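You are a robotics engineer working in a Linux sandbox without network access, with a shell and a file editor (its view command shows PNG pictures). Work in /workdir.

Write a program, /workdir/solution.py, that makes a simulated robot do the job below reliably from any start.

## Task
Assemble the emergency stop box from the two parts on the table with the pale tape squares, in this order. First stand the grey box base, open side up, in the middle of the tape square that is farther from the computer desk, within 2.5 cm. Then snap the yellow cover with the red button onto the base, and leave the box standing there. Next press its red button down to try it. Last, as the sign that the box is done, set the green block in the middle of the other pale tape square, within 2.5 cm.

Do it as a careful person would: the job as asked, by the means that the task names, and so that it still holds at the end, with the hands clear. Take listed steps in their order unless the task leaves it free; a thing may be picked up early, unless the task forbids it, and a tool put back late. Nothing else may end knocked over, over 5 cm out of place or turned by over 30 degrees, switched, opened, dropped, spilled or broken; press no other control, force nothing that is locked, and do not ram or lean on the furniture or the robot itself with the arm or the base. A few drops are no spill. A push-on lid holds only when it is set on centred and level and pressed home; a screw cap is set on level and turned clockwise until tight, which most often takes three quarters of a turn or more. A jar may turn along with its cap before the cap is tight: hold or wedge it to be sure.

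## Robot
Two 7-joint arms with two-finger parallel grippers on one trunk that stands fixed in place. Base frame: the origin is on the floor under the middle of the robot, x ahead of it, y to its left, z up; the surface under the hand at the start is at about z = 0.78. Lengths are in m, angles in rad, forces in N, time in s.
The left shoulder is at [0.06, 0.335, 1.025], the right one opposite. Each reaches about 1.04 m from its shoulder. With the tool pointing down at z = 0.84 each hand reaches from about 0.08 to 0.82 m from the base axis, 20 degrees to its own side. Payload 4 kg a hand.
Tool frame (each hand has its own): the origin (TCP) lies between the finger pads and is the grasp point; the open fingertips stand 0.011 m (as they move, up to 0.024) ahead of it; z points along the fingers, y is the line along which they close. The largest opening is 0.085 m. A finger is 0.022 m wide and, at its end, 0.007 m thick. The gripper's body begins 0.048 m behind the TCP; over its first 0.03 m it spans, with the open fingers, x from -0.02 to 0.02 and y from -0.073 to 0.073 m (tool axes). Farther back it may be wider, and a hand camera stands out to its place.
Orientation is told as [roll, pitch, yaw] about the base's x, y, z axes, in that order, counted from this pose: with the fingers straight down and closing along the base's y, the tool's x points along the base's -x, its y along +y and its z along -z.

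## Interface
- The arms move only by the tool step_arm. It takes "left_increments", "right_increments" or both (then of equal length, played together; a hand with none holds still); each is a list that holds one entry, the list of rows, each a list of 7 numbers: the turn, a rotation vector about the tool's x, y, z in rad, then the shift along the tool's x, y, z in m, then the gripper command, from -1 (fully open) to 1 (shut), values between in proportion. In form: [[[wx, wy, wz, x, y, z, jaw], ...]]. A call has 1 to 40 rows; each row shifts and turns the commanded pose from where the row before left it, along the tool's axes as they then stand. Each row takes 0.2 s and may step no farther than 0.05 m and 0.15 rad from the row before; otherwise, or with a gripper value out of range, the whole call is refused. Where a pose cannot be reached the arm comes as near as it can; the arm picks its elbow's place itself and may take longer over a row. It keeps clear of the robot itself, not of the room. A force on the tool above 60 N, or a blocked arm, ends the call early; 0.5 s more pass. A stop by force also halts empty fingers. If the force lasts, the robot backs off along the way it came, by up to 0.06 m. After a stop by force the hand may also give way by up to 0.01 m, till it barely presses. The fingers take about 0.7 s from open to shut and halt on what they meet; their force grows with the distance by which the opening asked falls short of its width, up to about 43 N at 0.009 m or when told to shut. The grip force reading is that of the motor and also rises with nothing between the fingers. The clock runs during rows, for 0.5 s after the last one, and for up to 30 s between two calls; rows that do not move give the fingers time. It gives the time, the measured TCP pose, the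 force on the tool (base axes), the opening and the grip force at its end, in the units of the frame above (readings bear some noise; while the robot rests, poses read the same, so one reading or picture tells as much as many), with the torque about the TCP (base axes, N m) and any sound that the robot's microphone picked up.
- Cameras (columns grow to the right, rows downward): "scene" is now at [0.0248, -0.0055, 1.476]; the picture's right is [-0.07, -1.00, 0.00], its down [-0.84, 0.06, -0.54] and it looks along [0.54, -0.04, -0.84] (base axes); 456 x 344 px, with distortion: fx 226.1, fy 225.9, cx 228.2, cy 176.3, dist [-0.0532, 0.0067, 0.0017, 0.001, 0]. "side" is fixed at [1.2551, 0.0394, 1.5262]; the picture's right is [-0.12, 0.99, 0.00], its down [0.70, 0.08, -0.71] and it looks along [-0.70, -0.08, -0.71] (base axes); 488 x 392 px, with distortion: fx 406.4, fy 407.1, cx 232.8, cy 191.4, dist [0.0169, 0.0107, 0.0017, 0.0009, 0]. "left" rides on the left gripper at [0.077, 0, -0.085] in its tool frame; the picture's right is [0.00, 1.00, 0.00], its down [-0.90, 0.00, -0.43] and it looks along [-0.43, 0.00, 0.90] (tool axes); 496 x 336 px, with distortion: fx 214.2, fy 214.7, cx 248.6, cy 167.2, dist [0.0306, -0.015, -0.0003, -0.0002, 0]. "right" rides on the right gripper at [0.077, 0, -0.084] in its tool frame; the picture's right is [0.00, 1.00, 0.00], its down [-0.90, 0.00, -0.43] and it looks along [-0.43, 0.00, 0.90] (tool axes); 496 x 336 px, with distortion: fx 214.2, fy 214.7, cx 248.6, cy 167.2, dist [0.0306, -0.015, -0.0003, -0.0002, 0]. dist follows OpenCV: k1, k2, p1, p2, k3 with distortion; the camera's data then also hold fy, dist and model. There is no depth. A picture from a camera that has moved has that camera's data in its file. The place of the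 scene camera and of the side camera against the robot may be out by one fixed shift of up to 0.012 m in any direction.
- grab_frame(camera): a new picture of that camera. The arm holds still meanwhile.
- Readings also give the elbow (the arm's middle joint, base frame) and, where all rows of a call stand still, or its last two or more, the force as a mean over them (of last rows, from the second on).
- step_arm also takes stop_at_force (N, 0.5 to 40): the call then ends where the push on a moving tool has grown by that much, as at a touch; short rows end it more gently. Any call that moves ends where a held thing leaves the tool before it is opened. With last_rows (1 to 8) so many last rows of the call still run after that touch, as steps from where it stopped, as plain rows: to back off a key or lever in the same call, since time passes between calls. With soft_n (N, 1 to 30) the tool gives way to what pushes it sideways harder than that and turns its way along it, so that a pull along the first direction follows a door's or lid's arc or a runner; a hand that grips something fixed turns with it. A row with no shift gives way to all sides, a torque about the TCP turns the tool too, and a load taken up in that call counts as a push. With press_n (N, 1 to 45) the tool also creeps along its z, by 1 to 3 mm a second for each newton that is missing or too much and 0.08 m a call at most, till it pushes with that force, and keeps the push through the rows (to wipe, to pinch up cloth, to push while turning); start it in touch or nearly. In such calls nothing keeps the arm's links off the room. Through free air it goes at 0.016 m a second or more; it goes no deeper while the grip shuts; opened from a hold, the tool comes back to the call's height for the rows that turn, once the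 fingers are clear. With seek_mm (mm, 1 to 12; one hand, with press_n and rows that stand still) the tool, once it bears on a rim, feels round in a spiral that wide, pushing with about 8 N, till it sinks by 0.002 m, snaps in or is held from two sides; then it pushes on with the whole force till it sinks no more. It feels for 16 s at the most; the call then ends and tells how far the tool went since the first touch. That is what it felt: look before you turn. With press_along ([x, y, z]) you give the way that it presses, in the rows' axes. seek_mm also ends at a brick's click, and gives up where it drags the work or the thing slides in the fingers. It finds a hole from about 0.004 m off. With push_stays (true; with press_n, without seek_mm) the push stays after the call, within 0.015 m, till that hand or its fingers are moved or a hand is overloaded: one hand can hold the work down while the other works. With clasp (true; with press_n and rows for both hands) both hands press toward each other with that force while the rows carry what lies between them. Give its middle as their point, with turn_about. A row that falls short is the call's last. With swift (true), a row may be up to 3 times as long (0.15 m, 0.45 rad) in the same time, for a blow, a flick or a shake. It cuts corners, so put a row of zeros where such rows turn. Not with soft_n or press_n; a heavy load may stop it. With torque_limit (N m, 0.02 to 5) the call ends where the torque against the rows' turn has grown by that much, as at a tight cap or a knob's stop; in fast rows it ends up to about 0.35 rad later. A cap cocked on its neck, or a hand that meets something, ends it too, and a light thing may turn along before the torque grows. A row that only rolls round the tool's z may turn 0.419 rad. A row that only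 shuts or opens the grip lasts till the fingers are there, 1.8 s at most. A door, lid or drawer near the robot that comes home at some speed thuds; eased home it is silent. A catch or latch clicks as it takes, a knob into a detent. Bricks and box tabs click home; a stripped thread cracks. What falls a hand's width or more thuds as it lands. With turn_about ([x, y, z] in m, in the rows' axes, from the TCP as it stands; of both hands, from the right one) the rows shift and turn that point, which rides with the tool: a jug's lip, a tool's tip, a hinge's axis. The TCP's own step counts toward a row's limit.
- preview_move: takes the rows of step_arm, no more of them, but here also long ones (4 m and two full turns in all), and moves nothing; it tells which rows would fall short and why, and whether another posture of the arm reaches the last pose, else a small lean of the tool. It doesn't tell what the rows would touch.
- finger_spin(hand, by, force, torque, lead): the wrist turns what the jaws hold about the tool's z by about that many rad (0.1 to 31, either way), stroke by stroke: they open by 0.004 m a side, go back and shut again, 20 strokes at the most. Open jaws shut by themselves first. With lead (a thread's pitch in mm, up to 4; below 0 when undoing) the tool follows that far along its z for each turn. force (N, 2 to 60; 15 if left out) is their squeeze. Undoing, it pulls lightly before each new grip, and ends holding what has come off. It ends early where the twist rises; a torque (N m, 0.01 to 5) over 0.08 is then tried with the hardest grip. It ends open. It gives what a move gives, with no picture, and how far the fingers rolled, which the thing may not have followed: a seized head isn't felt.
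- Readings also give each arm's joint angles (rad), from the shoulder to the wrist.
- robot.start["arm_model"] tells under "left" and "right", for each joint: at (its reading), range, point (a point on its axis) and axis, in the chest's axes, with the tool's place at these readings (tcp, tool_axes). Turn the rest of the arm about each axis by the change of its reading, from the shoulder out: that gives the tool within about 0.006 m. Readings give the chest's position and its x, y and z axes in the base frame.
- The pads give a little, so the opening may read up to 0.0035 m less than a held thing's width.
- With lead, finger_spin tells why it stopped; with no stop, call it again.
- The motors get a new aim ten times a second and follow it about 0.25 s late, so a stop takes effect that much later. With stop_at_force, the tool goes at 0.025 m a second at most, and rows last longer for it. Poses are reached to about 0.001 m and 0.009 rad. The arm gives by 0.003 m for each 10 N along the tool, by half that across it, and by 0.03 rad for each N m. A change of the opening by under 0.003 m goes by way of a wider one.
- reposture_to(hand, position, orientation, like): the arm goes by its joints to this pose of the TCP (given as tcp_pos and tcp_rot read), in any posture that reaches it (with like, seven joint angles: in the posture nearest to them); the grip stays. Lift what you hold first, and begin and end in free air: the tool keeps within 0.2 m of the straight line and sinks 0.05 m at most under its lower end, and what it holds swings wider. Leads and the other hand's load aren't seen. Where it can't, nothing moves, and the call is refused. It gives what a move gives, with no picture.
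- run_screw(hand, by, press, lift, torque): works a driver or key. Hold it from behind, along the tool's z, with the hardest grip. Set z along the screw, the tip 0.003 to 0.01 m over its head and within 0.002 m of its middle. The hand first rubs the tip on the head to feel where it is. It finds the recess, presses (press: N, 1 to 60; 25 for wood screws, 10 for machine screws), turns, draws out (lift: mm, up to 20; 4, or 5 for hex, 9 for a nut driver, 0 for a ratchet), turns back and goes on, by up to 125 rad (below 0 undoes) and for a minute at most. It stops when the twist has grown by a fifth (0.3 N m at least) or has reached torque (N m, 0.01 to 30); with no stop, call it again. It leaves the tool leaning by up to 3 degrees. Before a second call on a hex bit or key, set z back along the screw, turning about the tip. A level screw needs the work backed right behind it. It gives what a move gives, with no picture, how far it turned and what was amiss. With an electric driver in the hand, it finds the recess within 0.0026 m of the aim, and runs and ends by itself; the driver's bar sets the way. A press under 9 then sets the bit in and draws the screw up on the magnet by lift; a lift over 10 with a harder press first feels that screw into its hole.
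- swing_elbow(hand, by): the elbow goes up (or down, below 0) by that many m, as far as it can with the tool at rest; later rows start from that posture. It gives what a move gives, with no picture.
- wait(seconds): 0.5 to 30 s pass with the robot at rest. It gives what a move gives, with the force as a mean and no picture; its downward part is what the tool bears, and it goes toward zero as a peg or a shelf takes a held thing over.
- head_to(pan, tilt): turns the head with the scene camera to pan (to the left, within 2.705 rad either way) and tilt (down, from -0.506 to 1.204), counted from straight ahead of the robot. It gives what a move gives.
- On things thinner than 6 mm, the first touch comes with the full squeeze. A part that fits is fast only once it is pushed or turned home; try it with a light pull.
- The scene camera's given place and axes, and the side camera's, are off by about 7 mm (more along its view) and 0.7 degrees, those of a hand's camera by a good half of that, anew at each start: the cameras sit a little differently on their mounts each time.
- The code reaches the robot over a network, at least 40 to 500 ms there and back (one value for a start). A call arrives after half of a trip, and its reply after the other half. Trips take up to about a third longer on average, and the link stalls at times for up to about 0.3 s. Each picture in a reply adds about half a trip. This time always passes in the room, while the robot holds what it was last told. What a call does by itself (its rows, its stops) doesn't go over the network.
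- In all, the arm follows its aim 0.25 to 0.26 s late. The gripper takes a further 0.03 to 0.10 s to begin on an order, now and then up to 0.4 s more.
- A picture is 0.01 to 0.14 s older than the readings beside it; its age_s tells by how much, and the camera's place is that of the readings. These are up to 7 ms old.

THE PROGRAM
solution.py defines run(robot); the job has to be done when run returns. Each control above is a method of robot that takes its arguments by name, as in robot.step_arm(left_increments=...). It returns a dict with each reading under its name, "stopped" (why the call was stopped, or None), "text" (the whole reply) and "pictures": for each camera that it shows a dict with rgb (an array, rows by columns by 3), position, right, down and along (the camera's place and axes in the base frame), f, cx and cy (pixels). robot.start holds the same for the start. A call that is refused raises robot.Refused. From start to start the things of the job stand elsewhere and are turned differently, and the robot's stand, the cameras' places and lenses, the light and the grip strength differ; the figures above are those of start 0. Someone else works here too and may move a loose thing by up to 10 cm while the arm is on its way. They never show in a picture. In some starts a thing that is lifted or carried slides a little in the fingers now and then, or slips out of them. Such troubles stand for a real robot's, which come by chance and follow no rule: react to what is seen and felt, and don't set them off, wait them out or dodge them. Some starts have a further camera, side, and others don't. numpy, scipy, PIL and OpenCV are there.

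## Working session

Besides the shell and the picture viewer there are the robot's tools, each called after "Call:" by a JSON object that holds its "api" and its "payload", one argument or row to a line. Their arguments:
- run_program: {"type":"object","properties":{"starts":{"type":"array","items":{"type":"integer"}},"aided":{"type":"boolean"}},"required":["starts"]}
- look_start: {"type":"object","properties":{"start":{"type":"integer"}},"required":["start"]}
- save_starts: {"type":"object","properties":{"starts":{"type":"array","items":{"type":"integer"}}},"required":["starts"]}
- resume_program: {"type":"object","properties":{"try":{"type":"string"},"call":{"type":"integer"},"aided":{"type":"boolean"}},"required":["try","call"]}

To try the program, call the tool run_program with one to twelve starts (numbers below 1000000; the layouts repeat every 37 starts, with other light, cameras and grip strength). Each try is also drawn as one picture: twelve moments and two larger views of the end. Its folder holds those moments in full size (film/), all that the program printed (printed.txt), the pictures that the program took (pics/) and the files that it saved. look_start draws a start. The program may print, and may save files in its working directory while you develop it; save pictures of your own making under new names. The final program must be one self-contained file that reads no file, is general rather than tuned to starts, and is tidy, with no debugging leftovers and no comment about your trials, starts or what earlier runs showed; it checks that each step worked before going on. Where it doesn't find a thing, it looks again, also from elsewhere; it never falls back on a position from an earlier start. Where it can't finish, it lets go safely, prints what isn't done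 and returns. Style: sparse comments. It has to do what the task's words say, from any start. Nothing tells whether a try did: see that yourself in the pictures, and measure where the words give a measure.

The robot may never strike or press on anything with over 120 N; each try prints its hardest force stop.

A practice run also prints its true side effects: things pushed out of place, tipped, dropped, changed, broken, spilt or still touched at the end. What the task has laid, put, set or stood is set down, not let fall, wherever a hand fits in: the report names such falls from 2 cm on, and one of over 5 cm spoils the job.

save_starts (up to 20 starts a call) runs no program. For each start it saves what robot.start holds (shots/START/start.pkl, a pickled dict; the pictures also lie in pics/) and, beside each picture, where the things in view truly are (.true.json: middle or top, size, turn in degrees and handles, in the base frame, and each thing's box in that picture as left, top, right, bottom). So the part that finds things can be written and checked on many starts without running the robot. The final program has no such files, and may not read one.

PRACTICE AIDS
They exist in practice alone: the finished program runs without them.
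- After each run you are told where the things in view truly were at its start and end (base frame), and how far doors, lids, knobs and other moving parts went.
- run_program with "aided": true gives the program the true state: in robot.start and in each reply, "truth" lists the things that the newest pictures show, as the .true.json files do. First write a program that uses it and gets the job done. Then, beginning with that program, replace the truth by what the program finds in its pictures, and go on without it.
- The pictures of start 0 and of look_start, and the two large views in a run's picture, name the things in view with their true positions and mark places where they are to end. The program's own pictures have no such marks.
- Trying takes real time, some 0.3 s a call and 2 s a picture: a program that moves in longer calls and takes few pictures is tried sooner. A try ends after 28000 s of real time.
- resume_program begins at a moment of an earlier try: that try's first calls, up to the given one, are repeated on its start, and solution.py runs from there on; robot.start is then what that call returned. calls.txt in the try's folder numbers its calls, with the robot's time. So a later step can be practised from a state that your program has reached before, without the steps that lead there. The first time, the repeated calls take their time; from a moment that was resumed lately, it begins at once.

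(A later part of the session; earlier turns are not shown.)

Call:
{"api": "run_program", "payload": {
  "starts": [93,95,96,97,98,100,101,102,103,104,106,107],
  "aided": true
}}

```text
start 93: the program ran to its end; ended at 250 s after 170 calls; force stops 0; side effects: none; picture: runs/017_start93/film.png
truly, at the start (base frame, m): switch box base middle [0.575, 0.143, 0.802], turned 159.0 degrees; near tape square top [0.831, -0.063, 0.78], turned 0.0 degrees; red stop button middle [0.67, -0.12, 0.845], slid to 0.0 (shut 0.0, open 0.004); green wooden block middle [0.759, 0.169, 0.797], turned -33.0 degrees; far tape square top [0.668, 0.245, 0.78], turned 0.0 degrees; switch box cover middle [0.67, -0.12, 0.803], turned 0.0 degrees; contact actuator middle [0.575, 0.143, 0.808], slid to -0.0 (shut 0.0, open 0.004)
truly, at the end (base frame, m): switch box base middle [0.828, -0.062, 0.802], turned 90.0 degrees; near tape square top [0.831, -0.063, 0.78], turned 0.0 degrees; red stop button middle [0.828, -0.062, 0.859], slid to 0.0044 (shut 0.0, open 0.004); green wooden block middle [0.67, 0.247, 0.797], turned 30.0 degrees; far tape square top [0.668, 0.245, 0.78], turned 0.0 degrees; orange wooden block middle [0.627, -0.456, 0.802], turned -7.0 degrees; yellow wooden block middle [0.625, -0.526, 0.802], turned 4.0 degrees; white wooden block middle [0.691, -0.454, 0.802], turned 5.0 degrees; block tray middle [0.705, -0.49, 0.793], turned 0.0 degrees
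truly, parts that move: red stop button slides from 0 (shut) to 4 (open) mm: 0 at the start, 0 to 4.5 on the way, 4.4 at the end; contact actuator slides from 0 (shut) to 4 (open) mm: -0 at the start, -0 to 3.5 on the way, 3.4 at the end; pendant enabling bar slides from 0 (shut) to 2 (open) mm: -0 at the start, -0 to -0 on the way, -0 at the end
 250.3 PRINT The job is done.

start 95: the program ran to its end; ended at 217 s after 167 calls; force stops 0; side effects: none; picture: runs/017_start95/film.png
truly, at the start (base frame, m): switch box base middle [0.623, 0.156, 0.802], turned 150.0 degrees; near tape square top [0.831, -0.063, 0.78], turned 0.0 degrees; red stop button middle [0.67, -0.12, 0.845], slid to 0.0 (shut 0.0, open 0.004); green wooden block middle [0.906, 0.236, 0.797], turned -110.0 degrees; far tape square top [0.668, 0.245, 0.78], turned 0.0 degrees; switch box cover middle [0.67, -0.12, 0.803], turned 0.0 degrees; contact actuator middle [0.623, 0.156, 0.808], slid to -0.0 (shut 0.0, open 0.004)
truly, at the end (base frame, m): switch box base middle [0.83, -0.059, 0.802], turned 120.0 degrees; near tape square top [0.831, -0.063, 0.78], turned 0.0 degrees; red stop button middle [0.83, -0.059, 0.859], slid to 0.0044 (shut 0.0, open 0.004); green wooden block middle [0.669, 0.248, 0.797], turned -135.0 degrees; far tape square top [0.668, 0.245, 0.78], turned 0.0 degrees; orange wooden block middle [0.627, -0.456, 0.802], turned -7.0 degrees; yellow wooden block middle [0.625, -0.526, 0.802], turned 4.0 degrees; white wooden block middle [0.691, -0.454, 0.802], turned 5.0 degrees; block tray middle [0.705, -0.49, 0.793], turned 0.0 degrees
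truly, parts that move: red stop button slides from 0 (shut) to 4 (open) mm: 0 at the start, 0 to 4.5 on the way, 4.4 at the end; contact actuator slides from 0 (shut) to 4 (open) mm: -0 at the start, -0 to 3.5 on the way, 3.4 at the end; pendant enabling bar slides from 0 (shut) to 2 (open) mm: -0 at the start, -0 to -0 on the way, -0 at the end
 216.9 PRINT The job is done.

start 96: the program ran to its end; ended at 249 s after 188 calls; force stops 0; side effects: none; picture: runs/017_start96/film.png
truly, at the start (base frame, m): switch box base middle [0.531, 0.077, 0.802], turned -165.0 degrees; near tape square top [0.781, -0.113, 0.78], turned 0.0 degrees; red stop button middle [0.62, -0.17, 0.845], slid to 0.0 (shut 0.0, open 0.004); green wooden block middle [0.651, 0.272, 0.797], turned 48.0 degrees; far tape square top [0.618, 0.195, 0.78], turned 0.0 degrees; contact actuator middle [0.531, 0.077, 0.808], slid to -0.0 (shut 0.0, open 0.004); switch box cover middle [0.62, -0.17, 0.803], turned 0.0 degrees
truly, at the end (base frame, m): switch box base middle [0.778, -0.109, 0.802], turned 120.0 degrees; near tape square top [0.781, -0.113, 0.78], turned 0.0 degrees; red stop button middle [0.778, -0.109, 0.859], slid to 0.0045 (shut 0.0, open 0.004); green wooden block middle [0.619, 0.197, 0.797], turned 120.0 degrees; far tape square top [0.618, 0.195, 0.78], turned 0.0 degrees; orange wooden block middle [0.577, -0.506, 0.802], turned -7.0 degrees; yellow wooden block middle [0.575, -0.576, 0.802], turned 4.0 degrees; white wooden block middle [0.641, -0.504, 0.802], turned 5.0 degrees; block tray middle [0.655, -0.54, 0.793], turned 0.0 degrees; yellow wooden block middle [0.81, -0.415, 0.797], turned 22.0 degrees
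truly, parts that move: red stop button slides from 0 (shut) to 4 (open) mm: 0 at the start, 0 to 4.5 on the way, 4.5 at the end; contact actuator slides from 0 (shut) to 4 (open) mm: -0 at the start, -0 to 3.5 on the way, 3.4 at the end; pendant enabling bar slides from 0 (shut) to 2 (open) mm: -0 at the start, -0 to -0 on the way, -0 at the end
 103.3 PRINT Trying again: the base is not held as it should be
 249.3 PRINT The job is done.

start 97: the program ran to its end; ended at 517 s after 429 calls; force stops 0; side effects: none; picture: runs/017_start97/film.png
truly, at the start (base frame, m): switch box base middle [0.642, 0.097, 0.802], turned -10.0 degrees; near tape square top [0.831, -0.163, 0.78], turned 0.0 degrees; red stop button middle [0.67, -0.22, 0.845], slid to 0.0 (shut 0.0, open 0.004); green wooden block middle [0.975, 0.154, 0.797], turned 147.0 degrees; far tape square top [0.668, 0.145, 0.78], turned 0.0 degrees; contact actuator middle [0.642, 0.097, 0.808], slid to -0.0 (shut 0.0, open 0.004); switch box cover middle [0.67, -0.22, 0.803], turned 0.0 degrees
truly, at the end (base frame, m): switch box base middle [0.826, -0.153, 0.802], turned -92.0 degrees; near tape square top [0.831, -0.163, 0.78], turned 0.0 degrees; red stop button middle [0.826, -0.153, 0.859], slid to 0.0045 (shut 0.0, open 0.004); green wooden block middle [0.975, 0.154, 0.797], turned 147.0 degrees; far tape square top [0.668, 0.145, 0.78], turned 0.0 degrees; orange wooden block middle [0.627, -0.556, 0.802], turned -7.0 degrees; yellow wooden block middle [0.625, -0.626, 0.802], turned 4.0 degrees; white wooden block middle [0.691, -0.554, 0.802], turned 5.0 degrees; block tray middle [0.705, -0.59, 0.793], turned 0.0 degrees
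truly, parts that move: red stop button slides from 0 (shut) to 4 (open) mm: 0 at the start, 0 to 4.5 on the way, 4.5 at the end; contact actuator slides from 0 (shut) to 4 (open) mm: -0 at the start, -0 to 3.5 on the way, 3.4 at the end; pendant enabling bar slides from 0 (shut) to 2 (open) mm: -0 at the start, -0 to -0 on the way, -0 at the end
  98.0 PRINT Trying again: the base is not held as it should be
 200.8 PRINT Trying again: no hand can move the green block
 227.1 PRINT Trying again: no hand can move the green block
 255.7 PRINT Trying again: no hand can move the green block
 286.0 PRINT Trying again: no hand can move the green block
 319.1 PRINT Trying again: no hand can move the green block
 346.5 PRINT Trying again: no hand can move the green block
 376.4 PRINT Trying again: no hand can move the green block
 405.9 PRINT Trying again: no hand can move the green block
 430.4 PRINT Trying again: no hand can move the green block
 457.6 PRINT Trying again: no hand can move the green block
 485.6 PRINT Trying again: no hand can move the green block
 512.8 PRINT Trying again: no hand can move the green block
 516.6 PRINT Not done: set the green block in its square; see that the box is still in its square

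start 98: the program ran to its end; ended at 278 s after 181 calls; force stops 0; side effects: none; picture: runs/017_start98/film.png
truly, at the start (base frame, m): switch box base middle [0.609, 0.036, 0.802], turned -128.0 degrees; near tape square top [0.831, -0.163, 0.78], turned 0.0 degrees; red stop button middle [0.67, -0.22, 0.845], slid to 0.0 (shut 0.0, open 0.004); green wooden block middle [0.802, 0.204, 0.797], turned -39.0 degrees; far tape square top [0.668, 0.145, 0.78], turned 0.0 degrees; switch box cover middle [0.67, -0.22, 0.803], turned 0.0 degrees; contact actuator middle [0.609, 0.036, 0.808], slid to -0.0 (shut 0.0, open 0.004); orange wooden block middle [0.627, -0.556, 0.802], turned -7.0 degrees
truly, at the end (base frame, m): switch box base middle [0.829, -0.159, 0.802], turned -113.0 degrees; near tape square top [0.831, -0.163, 0.78], turned 0.0 degrees; red stop button middle [0.829, -0.159, 0.859], slid to 0.0045 (shut 0.0, open 0.004); green wooden block middle [0.669, 0.147, 0.797], turned -45.0 degrees; far tape square top [0.668, 0.145, 0.78], turned 0.0 degrees; orange wooden block middle [0.627, -0.556, 0.802], turned -7.0 degrees; yellow wooden block middle [0.625, -0.626, 0.802], turned 4.0 degrees; white wooden block middle [0.691, -0.554, 0.802], turned 5.0 degrees; block tray middle [0.705, -0.59, 0.793], turned 0.0 degrees
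truly, parts that move: red stop button slides from 0 (shut) to 4 (open) mm: 0 at the start, 0 to 4.5 on the way, 4.5 at the end; contact actuator slides from 0 (shut) to 4 (open) mm: -0 at the start, -0 to 3.5 on the way, 3.4 at the end; pendant enabling bar slides from 0 (shut) to 2 (open) mm: -0 at the start, -0 to -0 on the way, -0 at the end
  99.9 PRINT Trying again: the fingers met something on their way to the base
 278.4 PRINT The job is done.

start 100: the program ran to its end; ended at 289 s after 190 calls; force stops 0; side effects: none; picture: runs/017_start100/film.png
truly, at the start (base frame, m): switch box base middle [0.577, 0.324, 0.802], turned -110.0 degrees; near tape square top [0.831, -0.063, 0.78], turned 0.0 degrees; red stop button middle [0.67, -0.12, 0.845], slid to 0.0 (shut 0.0, open 0.004); green wooden block middle [0.762, 0.299, 0.797], turned -41.0 degrees; far tape square top [0.668, 0.245, 0.78], turned 0.0 degrees; switch box cover middle [0.67, -0.12, 0.803], turned 0.0 degrees; contact actuator middle [0.577, 0.324, 0.808], slid to -0.0 (shut 0.0, open 0.004)
truly, at the end (base frame, m): switch box base middle [0.83, -0.061, 0.802], turned -97.0 degrees; near tape square top [0.831, -0.063, 0.78], turned 0.0 degrees; red stop button middle [0.83, -0.061, 0.859], slid to 0.0045 (shut 0.0, open 0.004); green wooden block middle [0.668, 0.246, 0.797], turned 30.0 degrees; far tape square top [0.668, 0.245, 0.78], turned 0.0 degrees; orange wooden block middle [0.627, -0.456, 0.802], turned -7.0 degrees; yellow wooden block middle [0.625, -0.526, 0.802], turned 4.0 degrees; white wooden block middle [0.691, -0.454, 0.802], turned 5.0 degrees; block tray middle [0.705, -0.49, 0.793], turned 0.0 degrees
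truly, parts that move: red stop button slides from 0 (shut) to 4 (open) mm: 0 at the start, 0 to 4.5 on the way, 4.5 at the end; contact actuator slides from 0 (shut) to 4 (open) mm: -0 at the start, -0 to 3.5 on the way, 3.4 at the end; pendant enabling bar slides from 0 (shut) to 2 (open) mm: -0 at the start, -0 to -0 on the way, -0 at the end; pendant store key slides from 0 (shut) to 2 (open) mm: -0 at the start, -0 to -0 on the way, -0 at the end; pendant run key slides from 0 (shut) to 2 (open) mm: -0 at the start, -0 to -0 on the way, -0 at the end
 288.5 PRINT The job is done.

start 101: the program ran to its end; ended at 271 s after 166 calls; force stops 0; side effects: none; picture: runs/017_start101/film.png
truly, at the start (base frame, m): switch box base middle [0.543, -0.056, 0.802], turned 76.0 degrees; near tape square top [0.781, -0.163, 0.78], turned 0.0 degrees; red stop button middle [0.62, -0.22, 0.845], slid to 0.0 (shut 0.0, open 0.004); green wooden block middle [0.804, 0.084, 0.797], turned 50.0 degrees; far tape square top [0.618, 0.145, 0.78], turned 0.0 degrees; switch box cover middle [0.62, -0.22, 0.803], turned 0.0 degrees; contact actuator middle [0.543, -0.056, 0.808], slid to -0.0 (shut 0.0, open 0.004); orange wooden block middle [0.577, -0.556, 0.802], turned -7.0 degrees; white wooden block middle [0.641, -0.554, 0.802], turned 5.0 degrees
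truly, at the end (base frame, m): switch box base middle [0.779, -0.158, 0.802], turned 90.0 degrees; near tape square top [0.781, -0.163, 0.78], turned 0.0 degrees; red stop button middle [0.779, -0.158, 0.859], slid to 0.0045 (shut 0.0, open 0.004); green wooden block middle [0.618, 0.148, 0.797], turned 105.0 degrees; far tape square top [0.618, 0.145, 0.78], turned 0.0 degrees; orange wooden block middle [0.577, -0.556, 0.802], turned -7.0 degrees; white wooden block middle [0.641, -0.554, 0.802], turned 5.0 degrees; yellow wooden block middle [0.575, -0.626, 0.802], turned 4.0 degrees; block tray middle [0.655, -0.59, 0.793], turned 0.0 degrees; yellow wooden block middle [0.81, -0.465, 0.797], turned 22.0 degrees
truly, parts that move: red stop button slides from 0 (shut) to 4 (open) mm: 0 at the start, 0 to 4.5 on the way, 4.5 at the end; contact actuator slides from 0 (shut) to 4 (open) mm: -0 at the start, -0 to 3.4 on the way, 3.4 at the end; pendant enabling bar slides from 0 (shut) to 2 (open) mm: -0 at the start, -0 to -0 on the way, -0 at the end
 270.6 PRINT The job is done.

start 102: the program ran to its end; ended at 227 s after 173 calls; force stops 0; side effects: none; picture: runs/017_start102/film.png
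truly, at the start (base frame, m): switch box base middle [0.627, 0.034, 0.802], turned -126.0 degrees; near tape square top [0.831, -0.113, 0.78], turned 0.0 degrees; red stop button middle [0.67, -0.17, 0.845], slid to 0.0 (shut 0.0, open 0.004); green wooden block middle [0.753, 0.149, 0.797], turned -92.0 degrees; far tape square top [0.668, 0.195, 0.78], turned 0.0 degrees; contact actuator middle [0.627, 0.034, 0.808], slid to -0.0 (shut 0.0, open 0.004); switch box cover middle [0.67, -0.17, 0.803], turned 0.0 degrees
truly, at the end (base frame, m): switch box base middle [0.829, -0.108, 0.802], turned -90.0 degrees; near tape square top [0.831, -0.113, 0.78], turned 0.0 degrees; red stop button middle [0.829, -0.108, 0.859], slid to 0.0044 (shut 0.0, open 0.004); green wooden block middle [0.668, 0.197, 0.797], turned -135.0 degrees; far tape square top [0.668, 0.195, 0.78], turned 0.0 degrees; orange wooden block middle [0.627, -0.506, 0.802], turned -7.0 degrees; yellow wooden block middle [0.625, -0.576, 0.802], turned 4.0 degrees; white wooden block middle [0.691, -0.504, 0.802], turned 5.0 degrees; block tray middle [0.705, -0.54, 0.793], turned 0.0 degrees
truly, parts that move: red stop button slides from 0 (shut) to 4 (open) mm: 0 at the start, 0 to 4.5 on the way, 4.4 at the end; contact actuator slides from 0 (shut) to 4 (open) mm: -0 at the start, -0 to 3.5 on the way, 3.4 at the end
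 226.5 PRINT The job is done.

start 103: the program ran to its end; ended at 244 s after 175 calls; force stops 0; side effects: none; picture: runs/017_start103/film.png
truly, at the start (base frame, m): switch box base middle [0.89, 0.232, 0.802], turned -130.0 degrees; near tape square top [0.831, -0.113, 0.78], turned 0.0 degrees; red stop button middle [0.67, -0.17, 0.845], slid to 0.0 (shut 0.0, open 0.004); green wooden block middle [0.763, 0.263, 0.797], turned 161.0 degrees; far tape square top [0.668, 0.195, 0.78], turned 0.0 degrees; switch box cover middle [0.67, -0.17, 0.803], turned 0.0 degrees
truly, at the end (base frame, m): switch box base middle [0.828, -0.108, 0.802], turned -105.0 degrees; near tape square top [0.831, -0.113, 0.78], turned 0.0 degrees; red stop button middle [0.828, -0.108, 0.859], slid to 0.0045 (shut 0.0, open 0.004); green wooden block middle [0.668, 0.198, 0.797], turned 135.0 degrees; far tape square top [0.668, 0.195, 0.78], turned 0.0 degrees; orange wooden block middle [0.627, -0.506, 0.802], turned -7.0 degrees; yellow wooden block middle [0.625, -0.576, 0.802], turned 4.0 degrees; white wooden block middle [0.691, -0.504, 0.802], turned 5.0 degrees; block tray middle [0.705, -0.54, 0.793], turned 0.0 degrees
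truly, parts that move: red stop button slides from 0 (shut) to 4 (open) mm: 0 at the start, 0 to 4.5 on the way, 4.5 at the end; contact actuator slides from 0 (shut) to 4 (open) mm: -0 at the start, -0 to 3.5 on the way, 3.4 at the end
 244.4 PRINT The job is done.

start 104: the program ran to its end; ended at 313 s after 202 calls; force stops 0; side effects: none; picture: runs/017_start104/film.png
truly, at the start (base frame, m): switch box base middle [0.708, 0.068, 0.802], turned 53.0 degrees; near tape square top [0.831, -0.163, 0.78], turned 0.0 degrees; red stop button middle [0.67, -0.22, 0.845], slid to 0.0 (shut 0.0, open 0.004); green wooden block middle [0.861, 0.087, 0.797], turned -66.0 degrees; far tape square top [0.668, 0.145, 0.78], turned 0.0 degrees; switch box cover middle [0.67, -0.22, 0.803], turned 0.0 degrees; contact actuator middle [0.708, 0.068, 0.808], slid to -0.0 (shut 0.0, open 0.004); orange wooden block middle [0.627, -0.556, 0.802], turned -7.0 degrees
truly, at the end (base frame, m): switch box base middle [0.829, -0.161, 0.802], turned 90.0 degrees; near tape square top [0.831, -0.163, 0.78], turned 0.0 degrees; red stop button middle [0.829, -0.161, 0.859], slid to 0.0044 (shut 0.0, open 0.004); green wooden block middle [0.669, 0.148, 0.797], turned -46.0 degrees; far tape square top [0.668, 0.145, 0.78], turned 0.0 degrees; orange wooden block middle [0.627, -0.556, 0.802], turned -7.0 degrees; yellow wooden block middle [0.625, -0.626, 0.802], turned 4.0 degrees; white wooden block middle [0.691, -0.554, 0.802], turned 5.0 degrees; block tray middle [0.705, -0.59, 0.793], turned 0.0 degrees
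truly, parts that move: red stop button slides from 0 (shut) to 4 (open) mm: 0 at the start, 0 to 4.5 on the way, 4.4 at the end; contact actuator slides from 0 (shut) to 4 (open) mm: -0 at the start, -0 to 3.5 on the way, 3.4 at the end; pendant enabling bar slides from 0 (shut) to 2 (open) mm: -0 at the start, -0 to -0 on the way, -0 at the end
 121.4 PRINT Trying again: stopped in row 10 (left hand): the held thing left the tool; the commanded pose is now the measured one
 313.1 PRINT The job is done.

start 106: the program ran to its end; ended at 273 s after 171 calls; force stops 0; side effects: none; picture: runs/017_start106/film.png
truly, at the start (base frame, m): switch box base middle [0.581, 0.218, 0.802], turned -95.0 degrees; near tape square top [0.831, -0.113, 0.78], turned 0.0 degrees; red stop button middle [0.67, -0.17, 0.845], slid to 0.0 (shut 0.0, open 0.004); green wooden block middle [0.706, 0.14, 0.797], turned -160.0 degrees; far tape square top [0.668, 0.195, 0.78], turned 0.0 degrees; switch box cover middle [0.67, -0.17, 0.803], turned 0.0 degrees; contact actuator middle [0.581, 0.218, 0.808], slid to -0.0 (shut 0.0, open 0.004); orange wooden block middle [0.627, -0.506, 0.802], turned -7.0 degrees; white wooden block middle [0.691, -0.504, 0.802], turned 5.0 degrees
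truly, at the end (base frame, m): switch box base middle [0.831, -0.109, 0.802], turned -90.0 degrees; near tape square top [0.831, -0.113, 0.78], turned 0.0 degrees; red stop button middle [0.831, -0.109, 0.859], slid to 0.0044 (shut 0.0, open 0.004); green wooden block middle [0.668, 0.197, 0.797], turned 135.0 degrees; far tape square top [0.668, 0.195, 0.78], turned 0.0 degrees; orange wooden block middle [0.627, -0.506, 0.802], turned -7.0 degrees; yellow wooden block middle [0.625, -0.576, 0.802], turned 4.0 degrees; white wooden block middle [0.691, -0.504, 0.802], turned 5.0 degrees; block tray middle [0.705, -0.54, 0.793], turned 0.0 degrees
truly, parts that move: red stop button slides from 0 (shut) to 4 (open) mm: 0 at the start, 0 to 4.5 on the way, 4.4 at the end; contact actuator slides from 0 (shut) to 4 (open) mm: -0 at the start, -0 to 3.5 on the way, 3.4 at the end
 272.6 PRINT The job is done.

start 107: the program ran to its end; ended at 310 s after 190 calls; force stops 0; side effects: none; picture: runs/017_start107/film.png
truly, at the start (base frame, m): switch box base middle [0.771, 0.184, 0.802], turned 44.0 degrees; near tape square top [0.831, -0.113, 0.78], turned 0.0 degrees; red stop button middle [0.67, -0.17, 0.845], slid to 0.0 (shut 0.0, open 0.004); green wooden block middle [0.973, 0.226, 0.797], turned -22.0 degrees; far tape square top [0.668, 0.195, 0.78], turned 0.0 degrees; switch box cover middle [0.67, -0.17, 0.803], turned 0.0 degrees
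truly, at the end (base frame, m): switch box base middle [0.829, -0.108, 0.802], turned 75.0 degrees; near tape square top [0.831, -0.113, 0.78], turned 0.0 degrees; red stop button middle [0.829, -0.108, 0.859], slid to 0.0045 (shut 0.0, open 0.004); green wooden block middle [0.668, 0.197, 0.797], turned 15.0 degrees; far tape square top [0.668, 0.195, 0.78], turned 0.0 degrees; orange wooden block middle [0.627, -0.506, 0.802], turned -7.0 degrees; yellow wooden block middle [0.625, -0.576, 0.802], turned 4.0 degrees; white wooden block middle [0.691, -0.504, 0.802], turned 5.0 degrees; block tray middle [0.705, -0.54, 0.793], turned 0.0 degrees
truly, parts that move: red stop button slides from 0 (shut) to 4 (open) mm: 0 at the start, 0 to 4.5 on the way, 4.5 at the end; contact actuator slides from 0 (shut) to 4 (open) mm: -0 at the start, -0 to 3.5 on the way, 3.4 at the end
 110.8 PRINT Trying again: the base is not between the fingers
 309.6 PRINT The job is done.
```

```bash
cd /workdir; ls; ls dev src; wc -l src/*.py; cat runs/017_start97/printed.txt | tail -40
```

```text
__pycache__
dev
pics
runs
shots
solution.py
src
src_v1
start0
dev:
build.sh
col.py
fault.py
faults_tab.py
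geo.npy
geo.py
layouts.json
lib0.py
log.py
m1.png
m2.png
m3.png
mkf.py
mont.py
off.py
prog.py
rs.py
summ.py
t1.py
t2.py
t3.py
t4.py
t5.py
tp.py
tv.py

src:
a_vision.py
b_job.py
  525 src/a_vision.py
  729 src/b_job.py
 1254 total
  98.0 PRINT Trying again: the base is not held as it should be
 200.8 PRINT Trying again: no hand can move the green block
 227.1 PRINT Trying again: no hand can move the green block
 255.7 PRINT Trying again: no hand can move the green block
 286.0 PRINT Trying again: no hand can move the green block
 319.1 PRINT Trying again: no hand can move the green block
 346.5 PRINT Trying again: no hand can move the green block
 376.4 PRINT Trying again: no hand can move the green block
 405.9 PRINT Trying again: no hand can move the green block
 430.4 PRINT Trying again: no hand can move the green block
 457.6 PRINT Trying again: no hand can move the green block
 485.6 PRINT Trying again: no hand can move the green block
 512.8 PRINT Trying again: no hand can move the green block
 516.6 PRINT Not done: set the green block in its square; see that the box is still in its square
```

```bash
cd /workdir; cat src/a_vision.py
```

```text
"""Assemble the emergency stop box, try its button, and set the green block as the sign."""
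import itertools
from contextlib import suppress
from dataclasses import dataclass

import cv2
import numpy as np
from scipy import ndimage
from scipy.optimize import least_squares
from scipy.spatial.transform import Rotation

TABLE = 0.78
AREA = (0.30, 1.14, -0.62, 0.62)
RIM = 0.019
UP = np.array([0.0, 0.0, 1.0])
FINGERS_DOWN = np.diag([-1.0, 1.0, -1.0])
WIDE_OPEN = 0.085
CARRY = 0.018  # height of a load's foot on its way
OVER_SEAT = 0.04  # height over its seat at which the cover clears the base's arches


# Geometry. Poses are 4 x 4 matrices; a thing's origin is the middle of its foot.

def frame(position=(0, 0, 0), rotation=np.eye(3)):
    pose = np.eye(4)
    pose[:3, :3], pose[:3, 3] = rotation, position
    return pose


def twist(v):
    return frame(v[:3], cv2.Rodrigues(np.array(v[3:], float))[0])


def on_table(x, y, yaw):
    return twist([x, y, TABLE, 0, 0, yaw])


def apply(pose, points):
    return points @ pose[:3, :3].T + pose[:3, 3]


def yaw_of(pose):
    return np.arctan2(pose[1, 0], pose[0, 0])


def grounded(pose):
    return on_table(pose[0, 3], pose[1, 3], yaw_of(pose))


def wrap(angle, period=2 * np.pi):
    return (angle + period / 2) % period - period / 2


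def heading(angle):
    return np.array([np.cos(angle), np.sin(angle), 0.0])


def apart(a, b):
    return float(np.hypot(a[0] - b[0], a[1] - b[1]))


def is_perched(pose):
    return pose[2, 3] > TABLE + 0.008 or pose[2, 2] < np.cos(0.12)


def alike(a, b, distance, angle):
    offset = np.linalg.inv(a) @ b
    return np.linalg.norm(offset[:3, 3]) < distance and Rotation.from_matrix(offset[:3, :3]).magnitude() < angle


def climb(score, x, steps, levels):
    """Pattern search for a local maximum."""
    x, steps = np.array(x, float), np.array(steps, float)
    best = score(x)
    for _ in range(levels):
        for _ in range(12):
            before = best
            for move in np.vstack([np.diag(steps), -np.diag(steps)]):
                value = score(x + move)
                if value > best:
                    x, best = x + move, value
            if best == before:
                break
        steps /= 2
    return x, best


# The things: convex coloured parts, and four screw holes as fine marks.

def cuboid(a, b, low, high, bevel=0.0):
    corners = [(a - bevel, b), (a, b - bevel)]
    return np.array([(i * x, j * y, z) for x, y in corners for i in (-1, 1) for j in (-1, 1) for z in (low, high)])


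def circle(radius, z):
    t = np.linspace(0, 2 * np.pi, 16, endpoint=False)
    return np.c_[radius * np.cos(t), radius * np.sin(t), np.full(16, z)]


def arch(y):
    t = np.linspace(0, np.pi, 9)
    return np.c_[0.025 * np.cos(t), np.full(9, y), RIM + 0.025 * np.sin(t)]


def screw_holes(z):
    return np.array([(i * 0.0283, j * 0.0392, z) for i in (-1, 1) for j in (-1, 1)])


@dataclass(eq=False)
class Shape:
    name: str
    parts: list
    solids: list  # upright boxes: half width, half length, height
    period: float
    marks: np.ndarray = None

    @property
    def middle(self):
        return self.solids[0][2] / 2


def cover_shape(name, z):
    parts = [("yellow", cuboid(0.038, 0.049, z, z + 0.038, 0.003)),
             ("red", np.vstack([circle(0.016, z + 0.044), circle(0.02, z + 0.081), circle(0.017, z + 0.084)]))]
    if z:
        parts.insert(0, ("grey", cuboid(0.038, 0.049, 0, z, 0.003)))
    return Shape(name, parts, [(0.038, 0.049, z + 0.042), (0.02, 0.02, z + 0.084)], np.pi, screw_holes(z + 0.041))


BASE = Shape("base", [("grey", cuboid(0.038, 0.049, 0, RIM, 0.003)), ("grey", arch(0.049)), ("grey", arch(-0.049))],
             [(0.038, 0.049, 0.044)], np.pi, screw_holes(RIM))
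COVER = cover_shape("cover", 0.0)
BOX = cover_shape("box", RIM)
BLOCK = Shape("green block", [("green", cuboid(0.0175, 0.0175, 0, 0.035))], [(0.0175, 0.0175, 0.035)], np.pi / 2)
TOWER = Shape("tower", [("tower", cuboid(0.0175, 0.0175, 0.035, 0.175))], [(0.023, 0.023, 0.18)], np.pi / 2)
BUTTON_TOP = RIM + 0.084


def hand_spheres(opening):
    """The gripper, its camera and the wrist in the tool's frame: x, y, z, radius."""
    half = opening / 2
    finger = [(half + 0.002, 0.008, 0.012), (half + 0.007, -0.012, 0.015), (half + 0.012, -0.035, 0.02),
              (0.034 + half / 2, -0.06, 0.022), (0.036, -0.085, 0.026)]
    rest = [(0, 0, -0.085, 0.04), (0, 0, -0.125, 0.045), (0.07, 0, -0.097, 0.035),
            (0.055, 0.025, -0.165, 0.033), (0.055, -0.025, -0.165, 0.033)]
    rest += [(0, 0, z, 0.05) for z in (-0.17, -0.215, -0.26, -0.31)]
    return np.array([(0, s * y, z, r) for y, z, r in finger for s in (-1, 1)] + rest)


# Seeing

def grow(mask, pixels):
    return cv2.dilate(mask.astype(np.uint8), np.ones((2 * pixels + 1,) * 2, np.uint8)) > 0


class View:
    """A hand camera's picture, with its colours told against that of the table."""

    def __init__(self, picture, hand):
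        self.hand, self.tool = hand, hand.tool
        self.rgb = picture["rgb"].astype(np.float32)
        self.focal = np.array([picture["f"], picture.get("fy", picture["f"])])
        self.centre = np.array([picture["cx"], picture["cy"]])
        self.dist = picture.get("dist", np.zeros(5))
        smooth = cv2.GaussianBlur(self.rgb, (0, 0), 0.7) + 4
        r, g, b = np.moveaxis(smooth, 2, 0)
        brown = (r > 1.15 * b) & (r < 1.9 * b) & (g > 0.72 * r) & (g < r) & (r > 60)
        wood = np.median(smooth[brown], axis=0) if brown.any() else np.array([165, 145, 120])
        red, light, blue = np.moveaxis(np.log(smooth / wood), 2, 0)
        gr, br = light - red, blue - red
        self.tint = np.dstack([gr, br, light]).astype(np.float32)
        neutral = (gr > 0.03) & (gr < 0.42) & (br > 0.17) & (br < 0.65) & (br > gr)
        self.hidden = grow(self.gripper_zone() & (light < -0.3) & (neutral | (light < -1.2) & (br > -0.2)), 2)
        self.bare = (abs(gr) < 0.14) & (br > -0.25) & (br <= 0.17) & (light > -1.2)
        self.paper = neutral & (light > 0.25)
        reds = (gr < -0.28) & (br > gr - 0.9)
        self.masks = {"grey": neutral & ~self.paper,
                      "yellow": (br < -0.3) & (gr > -0.22) & (gr < 0.22),
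                      "red": reds,
                      "green": (gr > 0.25) & (br < gr - 0.15),
                      "tower": reds | (br > 0.7) & (br > gr + 0.3)}
        self.weights = {}

    @property
    def pose(self):
        return self.tool @ self.hand.mount

    def gripper_zone(self):
        rows, columns = np.indices(self.rgb.shape[:2])
        rays = np.dstack([(np.dstack([columns, rows]) - self.centre) / self.focal, np.ones(rows.shape)])
        rays /= np.linalg.norm(rays, axis=2, keepdims=True)
        spheres = hand_spheres(self.hand.opening)[:11]
        centres = apply(np.linalg.inv(self.hand.mount), spheres[:, :3])
        along = rays @ centres.T
        return (((centres ** 2).sum(1) - along ** 2 < (spheres[:, 3] + 0.008) ** 2) & (along > 0)).any(axis=2)

    def weight(self, colour):
        """For each pixel, how much it speaks for or against a thing of this colour."""
        if colour not in self.weights:
            against = self.bare | self.paper & (colour != "yellow")
            weight = np.where(self.masks[colour], 1.0, np.where(against, -1.0, -0.3))
            self.weights[colour] = np.where(self.hidden, 0, weight).astype(np.float32)
        return self.weights[colour]

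    def project(self, points, pose=None):
        pose = self.pose if pose is None else pose
        local = (points - pose[:3, 3]) @ pose[:3, :3]
        xy = np.clip(local[..., :2] / np.maximum(local[..., 2:], 0.01), -1.6, 1.6)
        x, y = xy[..., 0], xy[..., 1]
        k1, k2, p1, p2, k3 = self.dist
        r = x * x + y * y
        radial = 1 + r * (k1 + r * (k2 + r * k3))
        return np.stack([x * radial + 2 * p1 * x * y + p2 * (r + 2 * x * x),
                         y * radial + p1 * (r + 2 * y * y) + 2 * p2 * x * y], -1) * self.focal + self.centre

    def sample(self, image, points, outside=0):
        pixels = self.project(points).astype(np.float32)
        return cv2.remap(image.astype(np.float32), pixels, None, cv2.INTER_LINEAR, borderValue=outside)

    def draw(self, shape, pose, margin=0):
        """The shape's parts as labels in a window of the picture, and its full area in pixels."""
        camera = np.linalg.inv(pose) @ self.pose
        hulls = [cv2.convexHull(self.project(points, camera).astype(np.float32))[:, 0] for _, points in shape.parts]
        corners = np.vstack(hulls)
        size = self.rgb.shape[1::-1]
        low = np.clip(corners.min(0) - margin - 1, 0, size).astype(int)
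        high = np.clip(corners.max(0) + margin + 2, 0, size).astype(int)
        labels = np.zeros((high - low)[::-1], np.uint8)
        for number, hull in enumerate(hulls, 1):
            if labels.size:
                cv2.fillConvexPoly(labels, np.round((hull - low) * 16).astype(np.int32), number, shift=4)
        return labels, np.s_[low[1]:high[1], low[0]:high[0]], cv2.contourArea(cv2.convexHull(corners))

    def support(self, shape, pose):
        labels, window, _ = self.draw(shape, pose)
        return sum(self.weight(colour)[window][labels == number].sum()
                   for number, (colour, _) in enumerate(shape.parts, 1))

    def overlap(self, shape, pose):
        """Pixels that agree with the shape, pixels that agree or disagree, and the share in sight."""
        labels, window, area = self.draw(shape, pose, 14)
        if not labels.any():
            return 0, 0, 0.0
        seen, inside = ~self.hidden[window], labels > 0
        around = grow(inside, int(np.clip(0.2 * area ** 0.5, 3, 14))) & ~inside
        agree = sum((self.masks[colour][window] & seen & (labels == number)).sum()
                    for number, (colour, _) in enumerate(shape.parts, 1))
        spill = np.any([self.masks[colour][window] for colour, _ in shape.parts], axis=0) & around & seen
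        return agree, (inside & seen).sum() + spill.sum(), min(1.0, (inside & seen).sum() / max(area, 1))


def table_grid(step, z=0.0):
    x, y = np.meshgrid(np.arange(AREA[0], AREA[1], step), np.arange(AREA[2], AREA[3], step), indexing="ij")
    return np.dstack([x, y, np.full(x.shape, TABLE + z)])


def peaks(score, size, count, least):
    found = np.argwhere((score == ndimage.maximum_filter(score, size)) & (score > least))
    chosen = []
    for cell in sorted(found, key=lambda cell: -score[tuple(cell)]):
        if len(chosen) < count and all(abs(cell - other).max() > size / 2 for other in chosen):
            chosen.append(cell)
    return [tuple(cell) for cell in chosen]


def by_camera(views):
    """Until they are calibrated, the two cameras disagree too much to be used in one fit."""
    return [[view for view in views if view.hand is hand] for hand in dict.fromkeys(view.hand for view in views)]


def match(views, shape, pose):
    """How well the shape's outline fits there, from 0 to 1."""
    agree, total, share = np.array([view.overlap(shape, pose) for view in views]).T
    return float((share * agree / np.maximum(total, 1)).sum() / max(share.sum(), 0.6))


def fit_outline(views, shape, xy):
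    views = [view for view in views if view.overlap(shape, on_table(*xy, 0))[2] > 0.2]
    if not views:
        return on_table(*xy, 0), 0.0
    areas = [max(view.draw(shape, on_table(*xy, 0))[2], 1) for view in views]

    def score(x):
        pose = on_table(*x)
        return sum(view.support(shape, pose) / area for view, area in zip(views, areas))

    rough = [climb(score, [*xy, yaw], [0.008, 0.008, 0.2], 2) for yaw in np.arange(0, shape.period - 0.01, np.pi / 4)]
    x, _ = climb(score, max(rough, key=lambda result: result[1])[0], [0.002, 0.002, 0.08], 3)
    return on_table(*x), match(views, shape, on_table(*x))


def shows_actuator(views, pose):
    """The small red actuator in its middle tells the base from other grey things."""
    x, y = np.mgrid[-0.01:0.011:0.002, -0.01:0.011:0.002]
    points = apply(pose, np.dstack([x, y, np.full(x.shape, 0.028)]))
    return any(view.sample(view.tint[..., 0], points).min() < -0.18 for view in views)


def find(views, shape, near=None, within=0.2):
    """The pose of a thing that stands on the table, or None."""
    colours = {colour for colour, _ in shape.parts}
    grid = table_grid(0.005, shape.middle)
    seen = sum(view.sample(~view.hidden, grid) for view in views)
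    hits = sum(view.sample(np.any([view.masks[c] for c in colours], axis=0) & ~view.hidden, grid) for view in views)
    size = shape.solids[0][0] / 0.005
    share = hits / np.maximum(seen, 1)
    score = ndimage.gaussian_filter(share, 0.5 * size) - ndimage.gaussian_filter(share, 1.5 * size)
    if near is not None:
        score[np.linalg.norm(grid[..., :2] - near[:2], axis=2) > within] = 0
    fits = [fit_outline(group, shape, grid[cell][:2])
            for cell in peaks(score, int(3 * size), 8, 0.12) for group in by_camera(views)]
    fits = [fit for fit in fits if shape is not BASE or shows_actuator(views, fit[0])]
    pose, quality = max(fits, key=lambda fit: fit[1], default=(None, 0))
    return pose if quality > (0.55 if near is None else 0.48) else None


def fit_perched(view, shape, pose):
    """The pose of a thing that may rest or lean on the base instead of standing on the table."""
    centre = frame(shape.solids[0][2] * UP)
    sight = apply(np.linalg.inv(pose @ centre), view.pose[:3, 3])
    area = view.draw(shape, pose)[2]

    def placed(x):
        return pose @ centre @ twist([*(x[0], x[1], 0) + x[2] * sight / sight[2], *x[3:]]) @ np.linalg.inv(centre)

    starts = [[0, 0, RIM, 0, 0, 0]] + [[0, 0, RIM / 2, *0.25 * heading(angle)] for angle in np.arange(4) * np.pi / 2]
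    x, _ = max((climb(lambda x: view.support(shape, placed(x)) / area, start, [0.004, 0.004, 0.006, 0.1, 0.1, 0.1], 4)
                for start in starts), key=lambda result: result[1])
    better = match([view], shape, placed(x)) > match([view], shape, pose) + 0.07
    return placed(x) if better and is_perched(placed(x)) else pose


def find_marks(view, shape, poses):
    """The screw holes nearest to the best of the poses: their numbers and pixels."""
    guess = poses[len(poses) // 2]
    depth = apply(np.linalg.inv(view.pose) @ guess, shape.marks)[:, 2].mean()
    millimetre = 2 * view.focal[0] * 0.001 / depth
    reach = int(np.ceil((4.6 if shape is BASE else 3.6) * millimetre)) + 2
    radius = np.hypot(*np.mgrid[-reach:reach + 1, -reach:reach + 1]) / millimetre
    pattern = (radius > 1.7) * np.where((radius > 4.2) & (shape is BASE), 0.3, 1.0)
    pattern = cv2.GaussianBlur(pattern.astype(np.float32), (0, 0), 1.6)
    image = view.rgb.mean(axis=2) if shape is BASE else view.rgb[..., 0]
    image = cv2.resize(cv2.GaussianBlur(image, (0, 0), 0.5), None, fx=2, fy=2, interpolation=cv2.INTER_CUBIC)
    response = np.pad(cv2.matchTemplate(image, pattern, cv2.TM_CCOEFF_NORMED), reach)
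    expected = 2 * view.project(np.einsum("nij,mj->nmi", poses[:, :3, :3], shape.marks) + poses[:, None, :3, 3]) + 0.5
    values = ndimage.map_coordinates(ndimage.maximum_filter(response, 3), [expected[..., 1], expected[..., 0]], order=1)
    numbers, pixels = [], []
    slack = int(1.5 * millimetre) + 2
    for number, (u, v) in enumerate(np.round(expected[(np.maximum(values, 0) ** 2).sum(1).argmax()]).astype(int)):
        if min(u, v, image.shape[1] - 1 - u, image.shape[0] - 1 - v) <= slack + 1:
            continue
        patch = response[v - slack:v + slack + 1, u - slack:u + slack + 1]
        v, u = np.add(np.unravel_index(patch.argmax(), patch.shape), (v - slack, u - slack))
        lines = response[v, u - 1:u + 2], response[v - 1:v + 2, u]
        if response[v, u] > 0.5 and all(mid > max(low, high) for low, mid, high in lines):
            offset = [0.5 * (low - high) / (low + high - 2 * mid) for low, mid, high in lines]
            numbers.append(number)
            pixels.append((np.add((u, v), offset) - 0.5) / 2)
    return numbers, np.array(pixels)


def fit_marks(view, shape, pose, pivot, spans, least=3):
    """Refine a pose by the screw holes, within spans of shift and turn about the pivot's axes."""
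    spans = np.array(spans, float)
    inside = np.linalg.inv(pivot) @ pose
    steps = [np.linspace(-s, s, 2 * int(s / unit) + 1) if s > 1.5 * unit else [0]
             for s, unit in zip(spans, [0.001, 0.001, 0.002] + [0.025] * 3)]
    moves = np.array(list(itertools.product(*steps)))
    poses = np.tile(np.eye(4), (len(moves), 1, 1))
    poses[:, :3, :3], poses[:, :3, 3] = Rotation.from_rotvec(moves[:, 3:]).as_matrix(), moves[:, :3]
    numbers, pixels = find_marks(view, shape, pivot @ poses @ inside)
    while len(numbers) >= least:
        def errors(v):
            missed = view.project(apply(pivot @ twist(v * spans) @ inside, shape.marks[numbers])) - pixels
            return np.r_[missed.ravel(), 0.4 * v]

        result = least_squares(errors, np.zeros(6))
        missed = np.linalg.norm(result.fun[:-6].reshape(-1, 2), axis=1)
        if missed.max() < 1.2 and abs(result.x).max() < 3:
            return pivot @ twist(result.x * spans) @ inside, (view, shape.marks[numbers], pixels)
        del numbers[missed.argmax()]
        pixels = np.delete(pixels, missed.argmax(), axis=0)
    return None, None


def fit_standing(view, shape, pose, span=0.008, least=3):
    slack = 0.001 if view.hand.calibrated else 0.01
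    pose, sighting = fit_marks(view, shape, pose, pose, [span, span, slack, 0.004, 0.004, 25 * span], least)
    return (None, None) if pose is None else (grounded(pose), sighting)


def fit_held(view, shape, grip):
    """The pose in the tool's frame of a thing that may have slid between the pads, or None."""
    def placed(x):
        return view.tool @ twist([x[0], 0, x[1], 0, x[2], 0]) @ grip

    area = view.draw(shape, placed([0, 0, 0]))[2]
    x, _ = max((climb(lambda x: view.support(shape, placed(x)) / area - 1.5 * x[2] ** 2 - 20 * (x[0] ** 2 + x[1] ** 2),
                      [0, 0, turn], [0.004, 0.004, 0.1], 4) for turn in (0, -0.3, 0.3)), key=lambda result: result[1])
    if shape.marks is not None:
        for start in (x, [0, 0, 0]):
            pivot = placed(start) @ frame(shape.marks.mean(0)) @ frame(rotation=(placed(start)[:3, :3].T @ view.tool[:3, :3]))
            pose, _ = fit_marks(view, shape, placed(start), pivot, [0.008, 0.0012, 0.008, 0.008, 0.2, 0.015])
            if pose is not None:
                return np.linalg.inv(view.tool) @ pose
    return np.linalg.inv(view.tool) @ placed(x) if match([view], shape, placed(x)) > 0.5 else None


def fit_mount(mount, pose, sightings):
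    """The camera's true place on the hand from several sightings of one thing, and the error left in pixels."""
    scale = np.array([0.004, 0.004, 0.007] + [0.007] * 3 + [0.02, 0.02, 0.001, 0.002, 0.002, 0.2])

    def errors(v):
        camera, thing = mount @ twist((v * scale)[:6]), pose @ twist((v * scale)[6:])
        missed = [view.project(apply(thing, points), view.tool @ camera) - pixels for view, points, pixels in sightings]
        return np.r_[np.vstack(missed).ravel(), 0.4 * v]

    result = least_squares(errors, np.zeros(12))
    return mount @ twist((result.x * scale)[:6]), float(np.sqrt(np.mean(result.fun[:-12] ** 2)))


def tape_map(views, step):
    """Seen from above: where there is pale tape, and where the table is covered."""
    grid = table_grid(step)
    total, count = np.zeros(grid.shape[:2]), np.zeros(grid.shape[:2])
    for view in views:
        clear = view.sample(~grow(~view.bare | view.hidden, 1), grid) > 0.9
        tint = view.sample(view.tint, grid)
        wood = (clear & (tint[..., 0] + tint[..., 1] < 0.1)).astype(np.float32)
        around = cv2.GaussianBlur(np.dstack([tint * wood[..., None], wood]), (0, 0), 0.025 / step)
        paler = (tint - around[..., :3] / np.maximum(around[..., 3:], 0.01)) / (0.06, 0.09, 0.16)
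        weight = clear / np.linalg.norm(grid - view.pose[:3, 3], axis=2) ** 2
        total += weight * np.clip(np.minimum(paler.mean(axis=2), 2 * paler.min(axis=2)), 0, 1)
        count += weight
    return total / (count + 0.1), 0.1 / (count + 0.1)


def fit_squares(views):
    """Outlines of tape, each as its clearness and its x, y and yaw."""
    step = 0.003
    tape, covered = (ndimage.gaussian_filter(layer, 0.7).astype(np.float32) for layer in tape_map(views, step))
    along = np.linspace(-1, 1, 25)
    sides = np.array([[(s, t) for t in along] for s in (-1, 1)] + [[(t, s) for t in along] for s in (-1, 1)])

    def outlines(x):
        rings = np.array([sides * np.add(x[3:], offset) for offset in (0, -0.016, 0.016)])
        return (rings @ twist([0, 0, 0, 0, 0, x[2]])[:2, :2].T + x[:2]) / step

    def score(x, benefit=0.7):
        cells = np.moveaxis(outlines(x) - np.divide((AREA[0], AREA[2]), step), -1, 0)
        on, inner, outer = ndimage.map_coordinates(tape, cells, order=1).mean(axis=2)
        ridge = on - (inner + outer) / 2 + benefit * ndimage.map_coordinates(covered, cells[:, 0], order=1).mean(axis=1)
        return 0.6 * ridge.mean() + 0.4 * ridge.min() - 30 * np.maximum(abs(x[3:] - 0.056) - 0.02, 0).sum()

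    forms = [(yaw, 0.048, length) for length in (0.054, 0.064) for yaw in np.arange(16) * np.pi / 16]
    responses = []
    for form in forms:
        kernel = np.zeros((71, 71), np.float32)
        for ring, weight in zip(np.round(outlines(np.r_[0, 0, form])).astype(int) + 35, (1, -0.5, -0.5)):
            np.add.at(kernel, (ring[..., 0], ring[..., 1]), weight / sides[..., 0].size)
        responses.append(cv2.filter2D(tape, -1, kernel))
    grid, fits = table_grid(step), []
    for cell in peaks(np.max(responses, axis=0), 60, 4, 0.2):
        x = np.array([*grid[cell][:2], *forms[np.argmax([response[cell] for response in responses])]])
        for _ in range(2):
            for side in range(4):
                outward = np.r_[heading(x[2] + side * np.pi / 2), 1 - side % 2, side % 2] / 2
                x = max((x + shift * outward for shift in np.arange(-0.04, 0.041, 0.004)), key=score)
            x, quality = climb(score, x, [0.002, 0.002, 0.06, 0.002, 0.002], 3)
        if quality > 0.5 and score(x, 0) > 0.25:
            fits.append((quality, x[:3]))
    return fits


def find_squares(views):
    """The two pale tape squares, as far as they are in sight."""
    squares = []
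    for _, square in sorted((fit for group in by_camera(views) for fit in fit_squares(group)), key=lambda fit: -fit[0]):
        if all(apart(square, other) > 0.1 for other in squares):
            squares.append(square)
    return squares[:2]


def find_clutter(views, known):
    """For each centimetre of the table, how far it is to anything that is not wood, tape, paper or a known thing."""
    grid = table_grid(0.01)
    seen, free = np.zeros(grid.shape[:2]), np.zeros(grid.shape[:2])
    for view in views:
        clear = view.bare | view.paper
        open_view = ~view.hidden
        for shape, pose in known:
            labels, window, _ = view.draw(shape, pose, 5)
            if labels.size:
                open_view[window] &= ~grow(labels, 5)
        seen += view.sample(open_view, grid) > 0.9
        free += view.sample(open_view & clear, grid) > 0.4
    taken = (seen > 0) & (free < 0.3 * seen)
    for _, pose in known:
        taken &= np.linalg.norm(grid[..., :2] - pose[:2, 3], axis=2) > 0.05
    taken = ndimage.binary_opening(taken, np.ones((3, 3)))
    return ndimage.distance_transform_edt(~taken) * 0.01 if taken.any() else np.ones(taken.shape)


def find_screens(picture):
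    """Lit computer screens with a black frame, as how clearly each shows and where it stands."""
    rgb = cv2.GaussianBlur(picture["rgb"].astype(np.float32), (0, 0), 0.8) + 4
    plain = (np.ptp(rgb, axis=2) < 0.2 * rgb.mean(axis=2)) & (rgb.mean(axis=2) > 90)
    red, green, blue = np.moveaxis(rgb / np.median(rgb[plain] if plain.any() else [[180] * 3], axis=0), 2, 0)
    lit = (blue > 1.25 * red) & (green > 1.12 * red) & (blue > 1.05 * green) & (blue > 0.6)
    count, labels = cv2.connectedComponents(grow(lit, 2).astype(np.uint8))
    screens = []
    for number in range(1, count):
        rows, columns = np.nonzero(lit & (labels == number))
        if len(rows) < 80:
            continue
        hull = np.zeros(lit.shape, np.uint8)
        cv2.fillConvexPoly(hull, cv2.convexHull(np.c_[columns, rows].astype(np.int32)), 1)
        black = (np.maximum(green, blue) < 0.35)[grow(hull, 5) & ~grow(hull, 1)].mean()
        if black > 0.25 and len(rows) > 0.4 * hull.sum() and len(rows) * black > 80:
            ray = (picture["along"] + picture["right"] * (columns.mean() - picture["cx"]) / picture["f"]
                   + picture["down"] * (rows.mean() - picture["cy"]) / picture["f"])
            ray = ray / np.linalg.norm(ray)
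            distance = (picture["position"][2] - TABLE - 0.25) / max(-ray[2], 0.25)
            screens.append((len(rows) * black, picture["position"] + ray * distance))
    return screens
```

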